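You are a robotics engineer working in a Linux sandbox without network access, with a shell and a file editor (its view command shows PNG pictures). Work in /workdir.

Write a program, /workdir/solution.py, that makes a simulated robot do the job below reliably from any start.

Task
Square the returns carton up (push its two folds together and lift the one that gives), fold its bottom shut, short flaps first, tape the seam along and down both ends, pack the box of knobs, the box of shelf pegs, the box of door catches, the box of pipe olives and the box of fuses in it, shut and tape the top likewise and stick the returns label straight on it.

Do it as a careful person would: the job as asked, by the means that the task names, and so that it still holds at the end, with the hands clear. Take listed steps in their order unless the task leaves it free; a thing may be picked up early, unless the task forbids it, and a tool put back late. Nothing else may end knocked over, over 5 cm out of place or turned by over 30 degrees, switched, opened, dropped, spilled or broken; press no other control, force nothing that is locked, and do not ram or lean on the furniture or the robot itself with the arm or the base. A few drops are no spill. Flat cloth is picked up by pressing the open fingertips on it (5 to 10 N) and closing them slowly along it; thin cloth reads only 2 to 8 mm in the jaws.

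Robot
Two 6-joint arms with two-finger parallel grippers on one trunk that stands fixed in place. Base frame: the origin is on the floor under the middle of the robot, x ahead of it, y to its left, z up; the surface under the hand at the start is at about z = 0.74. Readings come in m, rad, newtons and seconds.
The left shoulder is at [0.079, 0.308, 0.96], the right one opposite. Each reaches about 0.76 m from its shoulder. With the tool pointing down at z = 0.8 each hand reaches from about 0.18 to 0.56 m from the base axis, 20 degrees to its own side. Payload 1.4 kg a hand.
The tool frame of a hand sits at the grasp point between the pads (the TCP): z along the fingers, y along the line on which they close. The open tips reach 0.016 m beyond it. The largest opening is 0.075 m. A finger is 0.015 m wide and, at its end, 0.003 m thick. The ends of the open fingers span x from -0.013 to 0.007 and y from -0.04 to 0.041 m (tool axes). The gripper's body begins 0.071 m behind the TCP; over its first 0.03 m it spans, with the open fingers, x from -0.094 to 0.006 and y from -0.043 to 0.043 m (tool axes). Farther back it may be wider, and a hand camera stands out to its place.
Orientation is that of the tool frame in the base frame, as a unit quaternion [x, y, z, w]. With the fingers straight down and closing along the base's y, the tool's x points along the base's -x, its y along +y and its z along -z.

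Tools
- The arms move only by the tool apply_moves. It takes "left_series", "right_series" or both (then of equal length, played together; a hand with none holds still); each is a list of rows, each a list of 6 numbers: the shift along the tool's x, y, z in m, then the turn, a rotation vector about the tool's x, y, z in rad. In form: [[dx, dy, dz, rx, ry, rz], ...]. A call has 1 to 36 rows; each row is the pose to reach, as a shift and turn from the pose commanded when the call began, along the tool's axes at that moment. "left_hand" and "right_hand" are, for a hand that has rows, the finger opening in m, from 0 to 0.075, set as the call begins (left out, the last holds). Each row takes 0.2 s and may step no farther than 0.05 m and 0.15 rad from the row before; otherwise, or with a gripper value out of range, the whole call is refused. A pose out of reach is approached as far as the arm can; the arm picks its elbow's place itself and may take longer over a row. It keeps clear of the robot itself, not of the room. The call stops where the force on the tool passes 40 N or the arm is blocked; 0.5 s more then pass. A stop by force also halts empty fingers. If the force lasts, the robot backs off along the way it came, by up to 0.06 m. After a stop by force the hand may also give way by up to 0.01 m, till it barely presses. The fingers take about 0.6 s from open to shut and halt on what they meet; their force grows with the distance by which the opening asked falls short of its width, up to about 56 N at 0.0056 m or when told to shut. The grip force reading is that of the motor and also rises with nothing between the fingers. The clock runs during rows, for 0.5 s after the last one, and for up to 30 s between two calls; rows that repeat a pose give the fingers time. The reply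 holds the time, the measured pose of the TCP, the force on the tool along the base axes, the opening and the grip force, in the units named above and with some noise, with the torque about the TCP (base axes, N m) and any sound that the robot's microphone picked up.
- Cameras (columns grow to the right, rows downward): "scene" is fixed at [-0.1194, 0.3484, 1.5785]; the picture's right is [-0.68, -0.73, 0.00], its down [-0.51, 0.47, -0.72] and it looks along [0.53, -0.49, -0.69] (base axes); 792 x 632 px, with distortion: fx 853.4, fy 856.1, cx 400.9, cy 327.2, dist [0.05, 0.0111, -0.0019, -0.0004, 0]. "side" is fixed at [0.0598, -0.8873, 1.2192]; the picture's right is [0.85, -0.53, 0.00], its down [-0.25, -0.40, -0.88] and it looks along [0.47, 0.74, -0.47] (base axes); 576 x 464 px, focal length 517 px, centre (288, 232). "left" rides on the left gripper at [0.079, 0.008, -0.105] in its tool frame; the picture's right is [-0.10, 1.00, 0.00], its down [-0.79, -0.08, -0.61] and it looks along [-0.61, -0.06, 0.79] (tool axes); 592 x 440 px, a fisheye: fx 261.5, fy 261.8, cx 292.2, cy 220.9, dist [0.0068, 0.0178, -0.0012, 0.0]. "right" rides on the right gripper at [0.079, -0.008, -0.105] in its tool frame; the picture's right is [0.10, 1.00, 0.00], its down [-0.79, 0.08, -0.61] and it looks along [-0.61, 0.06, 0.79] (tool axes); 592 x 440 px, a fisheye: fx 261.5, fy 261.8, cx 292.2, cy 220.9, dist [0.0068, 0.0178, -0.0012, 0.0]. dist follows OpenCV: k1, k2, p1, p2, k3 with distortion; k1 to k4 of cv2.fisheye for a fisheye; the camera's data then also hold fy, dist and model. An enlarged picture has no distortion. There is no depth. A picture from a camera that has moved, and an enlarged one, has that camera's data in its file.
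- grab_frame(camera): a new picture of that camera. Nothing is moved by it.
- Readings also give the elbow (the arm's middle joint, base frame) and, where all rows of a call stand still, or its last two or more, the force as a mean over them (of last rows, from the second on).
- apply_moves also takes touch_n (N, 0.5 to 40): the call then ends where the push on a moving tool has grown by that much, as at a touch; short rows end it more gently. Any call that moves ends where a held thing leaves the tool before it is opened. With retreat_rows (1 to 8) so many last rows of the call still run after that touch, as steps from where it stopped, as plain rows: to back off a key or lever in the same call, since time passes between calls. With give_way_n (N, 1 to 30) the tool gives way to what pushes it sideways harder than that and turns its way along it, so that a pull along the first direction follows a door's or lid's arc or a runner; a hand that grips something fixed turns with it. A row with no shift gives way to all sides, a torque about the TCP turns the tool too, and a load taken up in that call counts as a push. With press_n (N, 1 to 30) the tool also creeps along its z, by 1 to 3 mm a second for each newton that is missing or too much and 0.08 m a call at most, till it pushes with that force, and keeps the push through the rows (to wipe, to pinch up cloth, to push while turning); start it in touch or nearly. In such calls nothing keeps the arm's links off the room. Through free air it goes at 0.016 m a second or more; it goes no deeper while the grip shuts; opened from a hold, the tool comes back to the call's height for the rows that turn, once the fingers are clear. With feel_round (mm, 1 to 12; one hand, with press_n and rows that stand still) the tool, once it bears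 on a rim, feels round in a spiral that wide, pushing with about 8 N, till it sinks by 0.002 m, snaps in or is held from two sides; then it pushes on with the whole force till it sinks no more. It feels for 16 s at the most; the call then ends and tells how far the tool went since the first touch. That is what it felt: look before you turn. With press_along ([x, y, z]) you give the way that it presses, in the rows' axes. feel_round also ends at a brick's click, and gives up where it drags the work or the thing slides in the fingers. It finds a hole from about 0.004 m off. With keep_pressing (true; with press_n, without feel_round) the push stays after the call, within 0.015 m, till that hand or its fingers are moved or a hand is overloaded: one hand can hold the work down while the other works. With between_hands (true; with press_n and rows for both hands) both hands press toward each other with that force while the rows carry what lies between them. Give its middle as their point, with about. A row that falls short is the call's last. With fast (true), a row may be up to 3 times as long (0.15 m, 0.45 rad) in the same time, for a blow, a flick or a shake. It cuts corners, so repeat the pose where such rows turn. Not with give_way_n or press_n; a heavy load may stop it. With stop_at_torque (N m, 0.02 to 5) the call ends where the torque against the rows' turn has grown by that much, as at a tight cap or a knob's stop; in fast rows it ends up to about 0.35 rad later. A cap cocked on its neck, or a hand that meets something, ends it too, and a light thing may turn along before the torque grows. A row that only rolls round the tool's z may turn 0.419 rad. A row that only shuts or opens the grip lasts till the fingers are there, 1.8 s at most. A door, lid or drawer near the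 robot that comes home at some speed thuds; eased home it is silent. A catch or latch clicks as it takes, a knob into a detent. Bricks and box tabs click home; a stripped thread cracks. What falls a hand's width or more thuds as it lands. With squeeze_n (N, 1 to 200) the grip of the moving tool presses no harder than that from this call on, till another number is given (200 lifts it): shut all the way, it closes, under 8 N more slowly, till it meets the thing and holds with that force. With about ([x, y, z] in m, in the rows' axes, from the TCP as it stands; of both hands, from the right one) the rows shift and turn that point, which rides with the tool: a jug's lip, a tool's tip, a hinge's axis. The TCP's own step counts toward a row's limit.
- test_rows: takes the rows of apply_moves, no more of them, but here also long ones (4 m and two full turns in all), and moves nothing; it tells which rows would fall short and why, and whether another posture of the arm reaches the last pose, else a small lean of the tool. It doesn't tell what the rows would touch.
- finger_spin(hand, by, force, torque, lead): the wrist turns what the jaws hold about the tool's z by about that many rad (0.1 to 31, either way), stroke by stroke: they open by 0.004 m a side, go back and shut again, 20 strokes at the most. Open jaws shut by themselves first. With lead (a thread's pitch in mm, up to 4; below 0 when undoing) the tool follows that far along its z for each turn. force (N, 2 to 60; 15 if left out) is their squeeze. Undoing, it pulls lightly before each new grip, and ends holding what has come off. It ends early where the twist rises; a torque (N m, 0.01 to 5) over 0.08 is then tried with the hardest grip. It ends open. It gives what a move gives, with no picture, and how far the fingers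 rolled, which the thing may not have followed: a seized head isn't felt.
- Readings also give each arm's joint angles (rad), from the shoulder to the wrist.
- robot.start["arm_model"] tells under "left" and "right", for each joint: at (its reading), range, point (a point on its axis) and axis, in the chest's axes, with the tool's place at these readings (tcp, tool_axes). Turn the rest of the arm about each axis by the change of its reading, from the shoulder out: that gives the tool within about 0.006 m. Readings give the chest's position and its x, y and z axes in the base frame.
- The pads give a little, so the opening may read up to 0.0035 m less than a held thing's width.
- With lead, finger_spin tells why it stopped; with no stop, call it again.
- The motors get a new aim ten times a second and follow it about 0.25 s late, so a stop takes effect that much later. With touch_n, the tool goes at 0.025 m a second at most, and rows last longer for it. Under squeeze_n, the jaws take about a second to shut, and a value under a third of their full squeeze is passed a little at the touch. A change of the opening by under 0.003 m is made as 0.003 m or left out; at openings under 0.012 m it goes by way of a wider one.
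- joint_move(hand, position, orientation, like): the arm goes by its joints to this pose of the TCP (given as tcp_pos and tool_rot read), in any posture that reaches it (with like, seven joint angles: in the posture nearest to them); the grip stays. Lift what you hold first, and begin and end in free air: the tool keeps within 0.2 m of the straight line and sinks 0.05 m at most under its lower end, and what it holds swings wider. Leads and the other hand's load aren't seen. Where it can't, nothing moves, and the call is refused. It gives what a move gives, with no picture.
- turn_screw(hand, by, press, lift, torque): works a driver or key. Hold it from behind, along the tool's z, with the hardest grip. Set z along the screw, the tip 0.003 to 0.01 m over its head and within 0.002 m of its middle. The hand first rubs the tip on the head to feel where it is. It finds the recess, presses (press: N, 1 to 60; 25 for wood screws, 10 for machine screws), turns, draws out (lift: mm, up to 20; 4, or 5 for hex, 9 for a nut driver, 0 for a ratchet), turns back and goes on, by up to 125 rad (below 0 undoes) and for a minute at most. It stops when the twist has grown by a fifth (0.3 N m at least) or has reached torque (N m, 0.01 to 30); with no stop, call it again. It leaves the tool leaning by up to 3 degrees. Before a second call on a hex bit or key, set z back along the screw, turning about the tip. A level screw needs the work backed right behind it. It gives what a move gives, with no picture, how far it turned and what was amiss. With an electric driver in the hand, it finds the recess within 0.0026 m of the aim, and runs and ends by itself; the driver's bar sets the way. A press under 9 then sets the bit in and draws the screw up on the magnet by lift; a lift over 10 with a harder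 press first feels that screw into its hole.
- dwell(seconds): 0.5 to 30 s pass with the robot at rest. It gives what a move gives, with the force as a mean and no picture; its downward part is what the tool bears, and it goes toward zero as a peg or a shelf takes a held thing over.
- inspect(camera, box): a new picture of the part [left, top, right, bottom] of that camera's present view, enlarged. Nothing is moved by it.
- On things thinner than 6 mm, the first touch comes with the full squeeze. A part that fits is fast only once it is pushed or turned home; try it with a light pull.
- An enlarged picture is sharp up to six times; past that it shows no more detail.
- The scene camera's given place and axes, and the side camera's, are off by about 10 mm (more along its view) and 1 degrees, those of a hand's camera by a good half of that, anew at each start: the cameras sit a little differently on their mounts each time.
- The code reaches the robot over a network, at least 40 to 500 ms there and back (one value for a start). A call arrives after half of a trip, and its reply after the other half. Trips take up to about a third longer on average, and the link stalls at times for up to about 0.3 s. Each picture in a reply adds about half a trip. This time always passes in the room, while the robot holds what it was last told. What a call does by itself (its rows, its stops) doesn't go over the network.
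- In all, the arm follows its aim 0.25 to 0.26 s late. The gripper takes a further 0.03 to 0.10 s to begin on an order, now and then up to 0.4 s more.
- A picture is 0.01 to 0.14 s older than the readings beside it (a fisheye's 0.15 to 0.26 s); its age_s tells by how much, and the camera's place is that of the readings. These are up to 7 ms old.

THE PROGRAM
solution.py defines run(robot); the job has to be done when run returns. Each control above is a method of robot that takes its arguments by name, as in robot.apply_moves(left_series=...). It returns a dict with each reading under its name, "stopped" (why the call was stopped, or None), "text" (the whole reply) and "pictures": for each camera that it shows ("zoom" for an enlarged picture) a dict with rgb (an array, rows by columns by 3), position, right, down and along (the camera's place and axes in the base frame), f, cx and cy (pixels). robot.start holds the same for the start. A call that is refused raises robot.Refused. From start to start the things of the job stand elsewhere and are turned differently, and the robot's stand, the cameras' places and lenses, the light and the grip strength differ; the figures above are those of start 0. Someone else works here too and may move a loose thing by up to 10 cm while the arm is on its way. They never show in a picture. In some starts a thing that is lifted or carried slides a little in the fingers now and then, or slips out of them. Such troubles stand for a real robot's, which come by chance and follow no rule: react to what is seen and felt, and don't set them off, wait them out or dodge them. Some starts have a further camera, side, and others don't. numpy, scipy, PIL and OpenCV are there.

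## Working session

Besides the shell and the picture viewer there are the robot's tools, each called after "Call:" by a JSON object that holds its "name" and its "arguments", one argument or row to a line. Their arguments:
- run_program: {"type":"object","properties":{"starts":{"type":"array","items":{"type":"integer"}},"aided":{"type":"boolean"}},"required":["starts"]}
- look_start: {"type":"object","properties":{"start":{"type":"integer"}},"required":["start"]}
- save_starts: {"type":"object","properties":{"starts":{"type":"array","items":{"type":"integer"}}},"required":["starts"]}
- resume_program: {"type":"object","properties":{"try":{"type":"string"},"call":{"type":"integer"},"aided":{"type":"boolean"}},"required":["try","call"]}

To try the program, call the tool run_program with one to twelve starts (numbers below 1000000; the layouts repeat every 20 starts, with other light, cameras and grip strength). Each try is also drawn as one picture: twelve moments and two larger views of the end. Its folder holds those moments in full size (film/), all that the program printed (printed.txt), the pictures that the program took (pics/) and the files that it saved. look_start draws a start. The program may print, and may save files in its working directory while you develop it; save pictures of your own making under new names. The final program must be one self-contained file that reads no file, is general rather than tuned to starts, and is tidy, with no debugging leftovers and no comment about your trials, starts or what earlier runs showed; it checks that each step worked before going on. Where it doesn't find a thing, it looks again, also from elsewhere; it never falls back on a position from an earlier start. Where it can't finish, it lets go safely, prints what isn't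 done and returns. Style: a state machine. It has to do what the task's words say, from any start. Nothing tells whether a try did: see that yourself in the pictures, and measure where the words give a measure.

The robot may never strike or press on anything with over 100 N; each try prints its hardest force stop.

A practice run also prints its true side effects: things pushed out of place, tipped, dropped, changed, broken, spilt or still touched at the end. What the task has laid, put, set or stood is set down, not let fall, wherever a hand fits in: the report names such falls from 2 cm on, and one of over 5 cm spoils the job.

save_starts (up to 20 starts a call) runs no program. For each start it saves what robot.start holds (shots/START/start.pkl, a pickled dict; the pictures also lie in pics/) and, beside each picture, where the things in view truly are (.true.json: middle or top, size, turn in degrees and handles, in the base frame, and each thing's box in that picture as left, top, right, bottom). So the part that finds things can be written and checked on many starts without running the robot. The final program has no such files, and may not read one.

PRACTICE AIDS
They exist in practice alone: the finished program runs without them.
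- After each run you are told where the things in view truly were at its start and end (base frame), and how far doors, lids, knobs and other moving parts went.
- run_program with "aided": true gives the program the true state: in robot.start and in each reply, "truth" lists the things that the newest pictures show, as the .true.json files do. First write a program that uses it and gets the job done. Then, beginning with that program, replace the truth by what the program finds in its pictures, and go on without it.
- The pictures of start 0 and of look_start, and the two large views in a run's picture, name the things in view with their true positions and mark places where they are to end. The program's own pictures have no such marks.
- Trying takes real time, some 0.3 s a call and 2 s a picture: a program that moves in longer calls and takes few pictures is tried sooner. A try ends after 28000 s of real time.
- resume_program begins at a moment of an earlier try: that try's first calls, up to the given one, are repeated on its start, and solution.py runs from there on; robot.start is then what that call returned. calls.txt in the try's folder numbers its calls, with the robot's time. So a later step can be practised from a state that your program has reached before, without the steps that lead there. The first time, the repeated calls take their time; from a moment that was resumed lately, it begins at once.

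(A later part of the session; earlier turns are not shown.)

```bash
cd /workdir && wc -l src/*.py
```

```text
   304 src/a_geom.py
   114 src/b_room.py
   284 src/c_motion.py
   276 src/d_things.py
   260 src/e_sight.py
   199 src/f_eyes.py
   302 src/g_bench.py
   127 src/h_survey.py
   214 src/i_boxes.py
   472 src/j_carton.py
   291 src/k_tape.py
   121 src/l_label.py
   128 src/m_job.py
    84 src/z_dev.py
  3176 total
```

```bash
cd /workdir && cat src/j_carton.py
```

```text
# ----------------------------------------------------------------------------
# Making up the carton: squaring it, standing it on end, folding its flaps and turning it over.
# ----------------------------------------------------------------------------
BOTTOM_SITES = (0.39, 0.47), (-0.15, -0.1), (-57, -49)
TOP_SITES = (0.448, 0.48), (-0.155, -0.145), (-54, -45)
FOLD_PUSH, HARD_PUSH = 13, 27


def standing_carton(site):
    """The open tube on its flaps, at a place on the table."""
    return Carton(site).grounded()


def open_carton(site):
    """The carton with its bottom shut, at a place on the table."""
    return Carton(site).folded(range(4), SHUT).upended().placed(site).grounded()


def hull(T):
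    """One block round a carton with its flaps straight."""
    return block(T, LENGTH + 0.03, WIDTH + 0.01, 2 * (HINGE[1] + FLAP))


def fold_fingers(carton, angle, shift, left_lean, left_out, right_out, place, force=0.0, steep=None, off=0.0):
    """Both closed hands at the folds of a lying carton whose corners stand at some angles (degrees).
    Gives for each hand its poses and its push."""
    u = heading(yaw_of(axis(carton.T, 0)))
    v = np.cross(Z, u)
    foot = origin(carton.wall(3)) * (1, 1, 0) + (TABLE + BOARD) * Z + times(shift, u) + times(place, v)
    left_fold = foot - LENGTH / 2 * u
    right_fold = foot + LENGTH / 2 * u + WIDTH * (times(np.cos(rad(angle)), u) + times(np.sin(rad(angle)), Z))

    def leaning(lean, out):
        return axes(times(np.sin(rad(lean)), u) + times(out, v) - times(np.cos(rad(lean)), Z), x=-v)

    R = leaning(np.interp(angle, (2, 20, 45, 90, 120), (0, 7, 15, 32, 38)), right_out)
    deep = np.interp(angle, (2, 14, 45, 100), (0.007, 0.012, 0.02, 0.028))
    right = tip_at(right_fold - times(0.003 + 0.2 * deep + off, R[..., 1]) + times(deep, R[..., 2]), R)
    R = leaning(left_lean + (45 - left_lean) * np.interp(angle, (14, 100), (0, 1)), left_out)
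    left = tip_at(left_fold - times(0.004 + off, u) + times(np.interp(angle, (45, 70), (0, 0.009)), Z), R)
    down = rad(np.interp(angle, (0, 60, 105), (0, 24.6, 69)) if steep is None else steep)
    push = times(force, -times(np.cos(down), u) - times(np.sin(down), Z))
    stay = (times(np.minimum(-dot(push, u) * np.interp(angle, (20, 45), (0.8, 1)), 17), u)
            - times(np.interp(angle, (24, 60), (14, 0)) * np.minimum(np.divide(force, 8), 1), Z))
    return {"left": (left, stay), "right": (right, push)}


def flap_pinch(slant, face, place, back=0.0):
    """The tool on a flap's edge, in the flap's frame: slanted in its plane, at a place along it."""
    z = vec(np.sin(slant), 0, -np.cos(slant))
    return pose(vec(place, 0, FLAP - 0.012) - times(back, z), axes(z, y=times(face, Y)))


def flap_pinches(side, slants):
    half = (WIDTH, LENGTH)[side % 2] / 2 - 0.02
    slant, face, share = choices(rad(slants), (1, -1), (0, -0.5, 0.5, 1))
    place = np.where(share == 1, -np.sign(slant), share) * half
    return flap_pinch(slant, face, place), (0.002 * np.abs(slant) + 0.03 * np.abs(place))[:, 0]


def apart(carton, side):
    """A carton's blocks but for one upper flap, and that flap."""
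    blocks = carton.blocks()
    flap = blocks.pop(3 * side + 1)
    return blocks, [flap]


def flap_tips(carton, side, angles):
    """Where a fingertip bears on the outside of a flap."""
    return at(carton.flap(side, rad(angles)), (0, -0.004, 0.066))


class Folding(Boxing):
    def choose_site(self, ideal, behind):
        """A place for the carton near the ideal ones (a table of x, y and heading), with some room behind."""
        (front, _), _ = self.table
        xs, ys, yaws = ideal
        x, y, yaw = choices(xs[0] + np.arange(-0.03, 0.1, 0.005), ys[0] + np.arange(-0.07, 0.07, 0.005), np.arange(-66, -40, 3))
        sites = lying(x, y, TABLE, rad(yaw))
        foot = at(sites, vec(*choices((-1, 1), (-1, 1)), 0)[:, 0] * (LENGTH / 2, WIDTH / 2, 0))
        swing = at(sites, ground((-0.13, 0.13), (-0.1, behind), 0.05, 0.02).reshape(-1, 3))
        fixed = off_blocks(swing, self.blocks((*FIXTURES, "carton", *BOXES))).min(1)
        cost = (np.abs(x - xs[0]) + 0.7 * np.abs(y - np.interp(x, xs, ys)) + 0.002 * np.abs(yaw - np.interp(x, xs, yaws)))[:, 0]
        cost += 5 * np.maximum(front - 0.03 - foot[..., 0].min(1), 0) + 5 * np.maximum(0.015 - fixed, 0)
        site = sites[np.argmin(cost), 0]
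        note("site", origin(site).round(3), deg(yaw_of(axis(site, 0))).round(), cost.min().round(3))  # DEV
        return site

    def keep_out(self):
        """Where no box may lie while the carton is squared, stood up and turned over."""
        wall = level(self.carton.wall(3) @ pose(R=rot(X, -SHUT)), TABLE)
        way = between(wall @ pose((0.03, 0.03, 0)), self.bottom_site, np.linspace(0.3, 1, 4))
        return [block(wall @ pose((-LENGTH / 2 - 0.02, 0, 0)), 0.05, 0.07, 0.2), *(block(T, 0.26, 0.19, 0.2) for T in way),
                block(wall @ pose((LENGTH / 2 + WIDTH + 0.03, -0.05, 0)), 0.1, 0.25, 0.2),
                block(self.bottom_site @ pose((0, 0.02, 0)), 0.28, 0.25, 0.2), block(self.top_site, 0.29, 0.23, 0.2),
                block(self.bottom_site @ pose((0.15, 0, 0)), 0.2, 0.2, 0.2)]

    def plan_squaring(self):
        """How far the carton is shifted, how the fingers lean, and where along the folds they bear."""
        carton, others = self.carton, self.blocks((*FIXTURES, "carton"))
        u = axis(carton.T, 0)
        shifts = np.arange(0, 0.13, 0.02)
        bent = Carton(carton.T, rad(140))
        bent = bent.placed(shifted(bent.T, origin(carton.wall(3)) - origin(bent.wall(3))))
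        P = np.concatenate([at(T, vec(*choices(*[np.linspace(-1, 1, 9)] * 2), 0)[:, 0, [0, 2, 1]] * half)
                            for T, half in bent.blocks()[6:9]])
        room = off_blocks(P + times(shifts, u)[:, None], others).min(1)
        shift = shifts[np.argmax(np.minimum(room, 0.02) - 0.01 * np.abs(shifts - 0.02))]
        left_lean, left_out, right_out, place = choices((15, 23, 31, 39), (0.1, 0.3, 0.5), (0.1, 0.25, 0.4, 0.55), (0, -0.025, 0.025))
        angle = np.array([2, 21, 45, 70, 105, 137])
        fingers = fold_fingers(carton, angle, shift * np.interp(angle, (70, 105), (0, 1)), left_lean, left_out, right_out,
                               place, vec(FOLD_PUSH, HARD_PUSH - 2, 7, 5.5, 5.5, 6))
        before = fold_fingers(carton, angle[:1], 0, left_lean, left_out, right_out, place, off=0.014)
        scores = []
        for hand, (poses, push) in fingers.items():
            count = len(angle) - (hand == "left")
            poses, push = chained(raised(before[hand][0], 0.04), poses[:, :count]), np.insert(push[:count], 0, 0, 0)
            scores.append(self.rate(hand, poses, but=("table", "carton"), gripped=self.room["table"],
                                    wrench=np.hstack([push, 0 * push])))
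        score = np.minimum(np.min(scores, 0), 0.012) - (0.0004 * (left_lean - 15) + 0.004 * (left_out + right_out) + 0.08 * np.abs(place))[:, 0]
        k = best(score + 0.01, "square the carton")
        note("  squaring", shift, left_lean[k], left_out[k], right_out[k], place[k], scores[0][k].round(3), scores[1][k].round(3))  # DEV
        return shift, [v[k, 0] for v in (left_lean, left_out, right_out, place)]

    def open_out(self):
        """Pushes the flat carton's folds together, lifts the right one, and bends the corners well past square."""
        shift, style = self.plan_squaring()

        def fingers(angle, force=0.0, hands=HANDS, **more):
            angle = np.atleast_1d(angle).astype(float)
            moved = shift * (1 if "steep" in more else np.interp(angle, (70, 105), (0, 1)))
            found = fold_fingers(carton, angle, moved, *style, force, **more)
            return {hand: Path(*found[hand]) for hand in hands}

        def follow(angles):
            self.move(fingers(angles, np.minimum(FOLD_PUSH, 5 / np.sin(rad(np.minimum(angles, 65))))), speed=0.05, turn=0.4)
            for hand in HANDS:
                if norm(self.off_course(hand)) > 0.06:
                    raise Trouble(f"the {hand} finger has lost its fold")

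        def span():
            return norm(at(self.arms["left"].now, TIP) - at(self.arms["right"].now, TIP))

        carton = self.carton
        start = max(deg(carton.corner), 2)
        self.travel({hand: raised(path.poses[0], 0.05) for hand, path in fingers(start, off=0.014).items()}, dict.fromkeys(HANDS, 0))
        self.confirm_carton()
        carton = self.carton
        self.move({hand: raised(path.poses, vec(0.03, 0.005)) for hand, path in fingers(start, off=0.014).items()})
        self.settle(*HANDS)
        self.move({hand: raised(path.poses, -0.002) for hand, path in fingers(start, off=0.01).items()}, speed=0.05)
        self.move(fingers(start, 3), speed=0.05)
        flat = span()
        for most in (HARD_PUSH, HARD_PUSH + 3, HARD_PUSH + 6) if start < 10 else ():
            follow(np.linspace(2, 12, 5))
            self.move(fingers(vec(15, 18, 21, 24, 27), vec(18, most - 4, most, most - 5, 12)), speed=0.15, brief=True)
            follow(np.linspace(30, 42, 5))
            note("  span", round(flat, 4), round(span(), 4))  # DEV
            if span() < flat - 0.008:
                break
        else:
            if start < 10:
                raise Trouble("neither fold gives")
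        follow(np.linspace(max(start, 45 * (start < 10)), 105, 20))
        left, u = self.arms["left"].now, axis(carton.T, 0)
        self.move({"left": chained(shifted(left, 0.02 * (Z - u)), shifted(left, 0.14 * Z - 0.1 * u))})
        self.overbend(lambda angles, force: fingers(angles, force, ["right"], steep=75), 105, 137)
        return shifted(carton.wall(3), shift * u)

    def overbend(self, finger, start, most):
        self.move(finger(np.arange(start, most + 1, 4), 6), speed=0.05, hold=10)
        angles = np.arange(most, 84, -4)
        self.move(finger(angles, np.interp(angles, (90, most), (0, 6))), speed=0.06)
        self.move({"right": shifted(self.arms["right"].goal, 0.05 * Z + 0.03 * axis(self.carton.T, 0))})

    def bend_further(self):
        """Bends a tube that has sprung back too far past square once more."""
        carton, (_, style) = self.carton, self.plan_squaring()
        start = deg(carton.corner)

        def finger(angles, force, off=0.0):
            return {"right": Path(*fold_fingers(carton, np.atleast_1d(angles), 0, *style, force, 75, off)["right"])}

        self.approach("right", hovering(finger(start, 0, 0.012)["right"].poses, 0.05), 0)
        self.move(finger(start, 0, 0.012))
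        self.overbend(finger, start, 141)
        return carton.wall(3)

    def lying_tube(self, wall, corner):
        tube = Carton(self.carton.T, corner)
        return tube.placed(shifted(tube.T, origin(wall) - origin(tube.wall(3))))

    def shapes(self):
        carton = self.carton
        if self.state <= State.SQUARE:
            return [carton, *(self.lying_tube(carton.wall(3), rad(corner)) for corner in (2, 16, 32, 50, 68, 85))]
        rolls = (0, 1, 2, -1) if self.state is State.TURN else (0, 1) if self.state < State.BOTTOM_TAPE else ()
        return [carton, *(carton.placed(level(carton.T, TABLE) @ pose(R=rot(X, k * SHUT))).grounded() for k in rolls)]

    def square(self):
        wall = self.open_out() if self.carton.corner < rad(45) else self.bend_further()
        self.eyes.expect(self.lying_tube(wall, rad(85)), carton_doubt(0.012, 0.06, 0.08))
        self.stand_back()
        self.watch()
        if self.carton.corner < rad(78):
            raise Trouble("the carton isn't square")

    def tipping(self, tilt, low, high):
        """The lying tube's poses as it is tipped onto its far end by some angles (degrees) and carried to the site."""
        edge = vec(0, -WIDTH / 2 - BOARD, -HINGE[1] - FLAP)
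        start = lying(*at(self.carton.T, edge)[:2], TABLE, yaw_of(axis(self.carton.T, 0)))
        s = np.clip((tilt - low) / (high - low), 0, 1)
        foot = raised(between(start, self.site @ pose(edge * Y), s), np.interp(s, (0, 0.2, 0.8, 1), (0, 0.015, 0.015, 0)))
        return foot @ pose(R=rot(X, rad(90 - tilt))) @ pose(-edge)

    def standing(self, grip, tilt, low, high):
        """The tool's poses on the uppermost flap as the tube is tipped. It turns only from low to high."""
        flap = inv(self.carton.T) @ self.carton.flap(1, self.carton.flaps[1, 1])
        turned, placed = (self.tipping(t, low, high) @ flap @ grip for t in (np.clip(tilt, low, high), tilt))
        return pose(origin(placed), turned[..., :3, :3])

    def plan_standing(self):
        grips, cost = flap_pinches(1, np.arange(-60, 61, 10))
        plans = []
        for hand, low, high in [(hand, low, high) for hand in HANDS for low in (15, 28, 38) for high in (70, 80)]:
            room = 1
            for tilt in (0, low, (low + high) / 2, high, 90):
                poses = self.standing(grips, np.array([tilt], float), low, high)
                solid, flap = apart(self.carton.placed(self.tipping(tilt, low, high)), 1)
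                poses = chained(backed(poses, 0.04), poses) if tilt in (0, 90) else poses
                room = np.minimum(room, self.rate(hand, poses, 0.04, ["carton"], solid, gripped=flap))
            score = np.minimum(room, 0.015) - 1.5 * cost + 0.0001 * (high - low) - 0.005 * (low > 30) + self.whim(len(cost))
            plans.append((score.max(), hand, grips[np.argmax(score), 0], low, high))
        return plans[best(np.array([plan[0] for plan in plans]) + 0.006, "stand the carton up")][1:]

    def stand(self):
        """Stands the tube on its top flaps, by its uppermost bottom flap. That is pinched for the middle part
        of the way; before and after, it lies loosely between the fingers."""
        hand, grip, low, high = self.plan_standing()
        note("  stand", hand, low, high, origin(grip).round(3), axis(grip, 2).round(2))  # DEV

        def poses(*tilts):
            return self.standing(grip, np.hstack(tilts).astype(float), low, high)

        tilts = np.linspace(0, 90, 7)
        self.approach(hand, chained(backed(poses(0), 0.045), poses(tilts)), 0.06,
                      sweep=[hull(T) for T in self.tipping(tilts, low, high)])
        self.confirm_carton()
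        self.move({hand: chained(backed(poses(0), 0.03), poses(0))}, speed=0.08)
        self.move({hand: poses(3)}, speed=0.03, grip={hand: 0.022 if low < 30 else 0.03})
        self.move({hand: poses(np.linspace(3, low, 6))}, speed=0.06, grip={hand: 0}, squeeze_n=10)
        self.pinch(hand)
        self.arms[hand].take(CARTON_WEIGHT, at(inv(poses(low)[0]), origin(self.tipping(low, low, high))))
        self.move({hand: poses(np.linspace(low, high, 11)[1:-1])}, turn=0.5)
        self.arms[hand].let_go()
        self.move({hand: poses(high)}, speed=0.04)
        self.move({hand: poses(np.linspace(high, 90, 6))}, speed=0.06, grip={hand: 0.024})
        self.move({hand: backed(poses(90), 0.045)}, speed=0.06, grip={hand: 0.06})
        upright = Carton(self.tipping(90, low, high), self.carton.corner)
        self.eyes.expect(upright, carton_doubt(0.012, 0.08, 0.06, dict.fromkeys(LONG, 0.1)))
        self.stand_back()
        self.watch()
        if not self.on_end():
            raise Trouble("the carton hasn't stayed on end")

    def on_end(self):
        return axis(self.carton.T, 2)[2] > 0.9

    def pinch(self, hand):
        self.grip({hand: 0}, squeeze_n=40)
        if not 0.0009 < self.arms[hand].width < 0.008:
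            raise Trouble(f"the {hand} hand has missed the flap")

    def plan_pinch(self, side, cartons, why):
        """The hand and the grip that can follow a flap through some states of the carton."""
        grips, cost = flap_pinches(side, np.arange(-90, 91, 10))
        plans = []
        for hand in HANDS:
            room = 1
            for carton in cartons:
                poses = carton.flap(side, carton.flaps[1, side]) @ grips
                solid, flap = apart(carton, side)
                poses, width = (chained(backed(poses, 0.045), poses), 0.04) if carton is cartons[0] else (poses, 0)
                room = np.minimum(room, self.rate(hand, poses, width, ["carton"], solid + self.load(), gripped=flap))
            score = np.minimum(room, 0.015) - cost
            plans.append((score.max() + 0.006, hand, grips[np.argmax(score), 0]))
        plan = max(plans, key=lambda plan: plan[0])
        note("  pinch", why, side, plan[1], round(plan[0], 4), origin(plan[2]).round(3), axis(plan[2], 2).round(2))  # DEV
        return plan

    def take_flap(self, hand, side, grip, later, sweep=()):
        """Pinches a flap, with the other arm clear of the poses that are to follow."""
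        def pinching():
            return self.carton.flap(side, self.carton.flaps[1, side]) @ grip

        self.approach(hand, chained(backed(pinching(), 0.045), later), 0.05, sweep=sweep)
        self.confirm_carton()
        self.move({hand: chained(backed(pinching(), 0.03), pinching())}, speed=0.08)
        self.pinch(hand)

    def centre(self):
        """Draws the carton to the site by a long flap, unless it is there."""
        def at_site(share=1.0):
            return self.carton.placed(between(self.carton.T, raised(self.site, origin(self.carton.T)[2] - TABLE), share))

        for _ in range(3):
            distance, angle = gap(self.carton.T, at_site().T)
            if max(distance, 0.15 * angle) < (0.016 if self.tries[self.state] else 0.028) or self.least(LONG) > 70:
                return
            plans = [(*self.plan_pinch(side, [self.carton, at_site(0.5), at_site()], "centre"), side) for side in LONG]
            _, hand, grip, side = plans[best(np.array([plan[0] for plan in plans]), "draw the carton into place")]
            self.take_flap(hand, side, grip, at_site().flap(side, self.carton.flaps[1, side]) @ grip, at_site().blocks())
            way = np.array([at_site(s).flap(side, self.carton.flaps[1, side]) @ grip for s in np.linspace(0, 1, 6)])
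            self.move({hand: way}, speed=0.06, turn=0.4, hold=1)
            self.move({hand: backed(way[-1], 0.045)}, speed=0.06, grip={hand: 0.05})
            self.eyes.expect(at_site(), carton_doubt(0.01, 0.06, 0.04, {side: 0.1}))
            self.watch()

    def crease(self, side):
        """Pinches a flap and turns it in, so that its crease gives."""
        start = self.carton.flaps[1, side]
        for angle in rad([[45], [58, 45]][side % 2]):
            score, hand, grip = self.plan_pinch(side, [self.carton.folded([side], a) for a in np.linspace(start, angle, 3)], "crease")
            if score > 0.004:
                break
        best(np.array([score]), "fold a flap")
        rest, (down, twist) = 0.43 * angle, [(4, 0.3), (5, 0.45)][side % 2]
        self.take_flap(hand, side, grip, self.carton.flap(side, np.linspace(start, angle, 3)) @ grip)
        hinge = axis(self.carton.hinge(side), 0)
        poses = self.carton.flap(side, np.linspace(self.carton.flaps[1, side], angle, 12)[1:]) @ grip
        self.move({hand: Path(poses, -down * Z, NOWHERE, -twist * hinge)}, speed=0.05, turn=0.45, hold=3)
        loose = self.carton.flap(side, rest) @ grip
        self.move({hand: loose}, speed=0.06, grip={hand: 0.05})
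        self.move({hand: backed(loose, 0.045)})
        self.eyes.expect(self.carton.folded([side], rest), carton_doubt(0.008, 0.06, 0.05, {side: 0.15}))
        self.watch()

    def plan_push(self, sides, angles):
        """For each hand, the tool axes with which its fingertip can push its flap through some angles."""
        carton, found = self.carton, {}
        R = aimed(*choices(rad(np.arange(-180, 180, 20)), rad(np.arange(10, 61, 10)), rad(np.arange(-180, 180, 30))))
        for hand, side in sides.items():
            poses = tip_at(flap_tips(carton, side, angles), R)
            room = self.rate(hand, backed(poses[:, :1], 0.05))
            for i, angle in enumerate(angles):
                bent = carton.folded(sides.values(), rad(angle + 8)).blocks()
                room = np.minimum(room, self.rate(hand, poses[:, i:i + 1], but=["carton"], touched=bent + self.load()))
            score = np.minimum(room, 0.015) + 0.004 * np.minimum(R[:, 0, :, 2] @ axis(carton.wall(side), 1), 0.5)
            keep = np.argsort(-score)[:120:2]
            arm = self.arms[hand]
            found[hand] = R[keep, 0], score[keep], arm.balls(arm.linkage.inverse(poses[keep])[0], 0)
        (left, left_score, (P, radii)), (right, right_score, other) = found["left"], found["right"]
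        room = np.array([off_balls(middles, radii, *other).min(-1) for middles in P])
        score = np.minimum(np.minimum.outer(left_score, right_score), room - 0.006) + 0.2 * np.add.outer(left_score, right_score)
        i, j = np.unravel_index(np.argmax(score), score.shape)
        return score[i, j], {"left": left[i], "right": right[j]}

    def push_pair(self, pair, most, rest):
        """Pushes two opposite flaps in together, to some angle (degrees), and lets them spring back."""
        start = deg(min(self.carton.flaps[1, side] for side in pair)) - 12
        sides = dict(zip(HANDS, sorted(pair, key=lambda side: -origin(self.carton.wall(side))[1])))
        score, R = self.plan_push(sides, np.linspace(start, min(most, 135), 4))
        best(np.array([score + 0.004]), "push two flaps in")

        def fingers(angles, force=0.0):
            return {hand: Path(tip_at(flap_tips(self.carton, side, angles), R[hand]),
                               times(force, axis(self.carton.flap(side, rad(angles)), 1))) for hand, side in sides.items()}

        def reached():
            tips = [at(inv(self.carton.hinge(side)) @ self.arms[hand].now, TIP) for hand, side in sides.items()]
            note("    tips", [(round(deg(math.atan2(y, z)) + 3.5), round(math.hypot(y, z), 3)) for _, y, z in tips])  # DEV
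            return min(deg(math.atan2(y, z)) for _, y, z in tips) + 3.5

        self.travel({hand: backed(path.poses[0], 0.045) for hand, path in fingers(vec(start)).items()}, dict.fromkeys(HANDS, 0))
        self.confirm_carton()
        self.move(fingers(vec(start)))
        aim, angle, force = start, start, 4.0
        for _ in range(12):
            before, angle = angle, reached()
            if angle > most - 4 or (aim == most and most - 9 < angle < before + 2):
                break
            force = np.clip(force + 10 * rad(aim - angle - 4), 3, 10)
            angles = np.linspace(max(angle, aim - 10), min(most, angle + 30), 7)[1:]
            self.move(fingers(angles, force), speed=0.09)
            aim = angles[-1]
        self.move(fingers(vec(aim), force), hold=6)
        reached()  # DEV
        back = np.linspace(aim, rest - 25, 12)
        self.move(fingers(back, np.interp(back, (rest, aim), (0, 2))))
        self.move({hand: hovering(self.arms[hand].goal, 0.05) for hand in HANDS}, speed=0.15)
        self.eyes.expect(self.carton.folded(pair, rad(rest)), carton_doubt(0.008, 0.06, 0.05, dict.fromkeys(pair, 0.1)))
        self.stand_back()
        self.watch()

    def least(self, pair):
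        return deg(min(self.carton.flaps[1, side] for side in pair))

    def fold_short(self):
        """Folds the short flaps so far past shut that they stay level."""
        self.centre()
        for side in SHORT:
            if self.least([side]) < 12:
                self.crease(side)
        for most in (152, 162):
            if self.least(SHORT) < 84:
                self.push_pair(SHORT, most, 0.59 * most)
        if self.least(SHORT) < 80:
            raise Trouble("the short flaps don't stay down")

    def fold_long(self):
        """Folds the long flaps so far that one hand can hold both down."""
        self.centre()
        for side in LONG:
            if self.least([side]) < 12:
                self.crease(side)
        if self.least(LONG) < 44:
            self.push_pair(LONG, 92, 52)
        if self.least(LONG) < 40:
            raise Trouble("the long flaps don't stay folded")

    def turn_over(self):
        """Lifts the carton between two fingertips that lie toward its open end and to one side, so that it
        swings round, carries it to the site and rolls it down onto its taped bottom."""
        def lifting():
            pivot = self.carton.T @ pose((0, 0.033 * way, 0.032))
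            height = origin(pivot)[2]
            return level(pivot, height) @ pose(vec(0, way * vec(0, 0.015, 0.035, 0.05), vec(0, 0.37, 0.66, 1) * (TABLE + 0.173 - height)))

        def fingers(hand, R, lines, force=0.0, off=0.0):
            out = axis(lines, 0) * (1 if hand == "right" else -1)
            return tip_at(origin(lines) + out * (LENGTH / 2 + BOARD - 0.001 + off), R), -force * out + 0.55 * (force > 2) * Z

        def rate(hand):
            room = self.rate(hand, fingers(hand, R, chained(up[0], home), off=0.03)[0], but=["carton"])
            for line in (up[:1], up[-1:], over[-1:], down[2:3], down[-1:]):
                poses, push = fingers(hand, R, line, 9)
                room = np.minimum(room, self.rate(hand, poses, but=["carton"], touched=[block(line[0], LENGTH + BOARD, 0.3, 0.3)],
                                                  wrench=np.hstack([push, 0 * push])))
            return np.where(room > 0, np.minimum(room, 0.012) + 0.01 * R[:, 0, :, 2] @ unit(push[0]) + 0.01, -1)

        way = -1 if axis(self.carton.T, 2) @ axis(self.top_site, 1) > 0.5 else 1
        up, home = lifting(), self.top_site @ pose((0, 0.033 * way, 0.082))
        R = aimed(*choices(rad(np.arange(-180, 180, 15)), rad(np.arange(20, 81, 10)), rad(np.arange(-180, 180, 30))))
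        for back, farther in ((-30, 0.03), (-30, 0.015), (-20, 0.015), (-15, 0)):
            arc, radius = rad([0, back / 2, back, back / 2, 0, 14, 28, 42, 54]), np.append(0.152, np.full(8, 0.14))
            down = self.top_site @ pose(vec(0, way * (radius * np.sin(arc) - 0.087) + farther * (way > 0), radius * np.cos(arc)))
            over = between(up[-1], level(down[0], origin(up[-1])[2]), vec(0.5, 1))
            scores = {hand: rate(hand) for hand in HANDS}
            if min(map(max, scores.values())) > 0:
                break
        chosen = {hand: R[best(score, "turn the carton over"), 0] for hand, score in scores.items()}

        def both(lines, force=0.0, off=0.0):
            return {hand: Path(*fingers(hand, chosen[hand], lines.reshape(-1, 4, 4), force, off)) for hand in HANDS}

        self.travel({hand: path.poses[0] for hand, path in both(up[0], off=0.03).items()}, dict.fromkeys(HANDS, 0))
        self.confirm_carton()
        up = lifting()
        self.move(both(up[0], off=0.01))
        self.settle(*HANDS)
        self.move(both(up[0]), speed=0.05)
        self.move(both(up[0], 9), speed=0.05)
        self.move(both(up[1:], 9), speed=0.04, hold=4)
        self.move(both(over, 9), speed=0.06)
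        self.move(both(chained(down, home), 9), speed=0.045)
        self.move(both(home, off=0.03), speed=0.06)
        upright = self.carton.placed(self.top_site).grounded()
        self.eyes.expect(upright, carton_doubt(0.012, 0.06, 0.01, dict.fromkeys(range(4), 0.07)))
        self.stand_back()
        self.watch()
```

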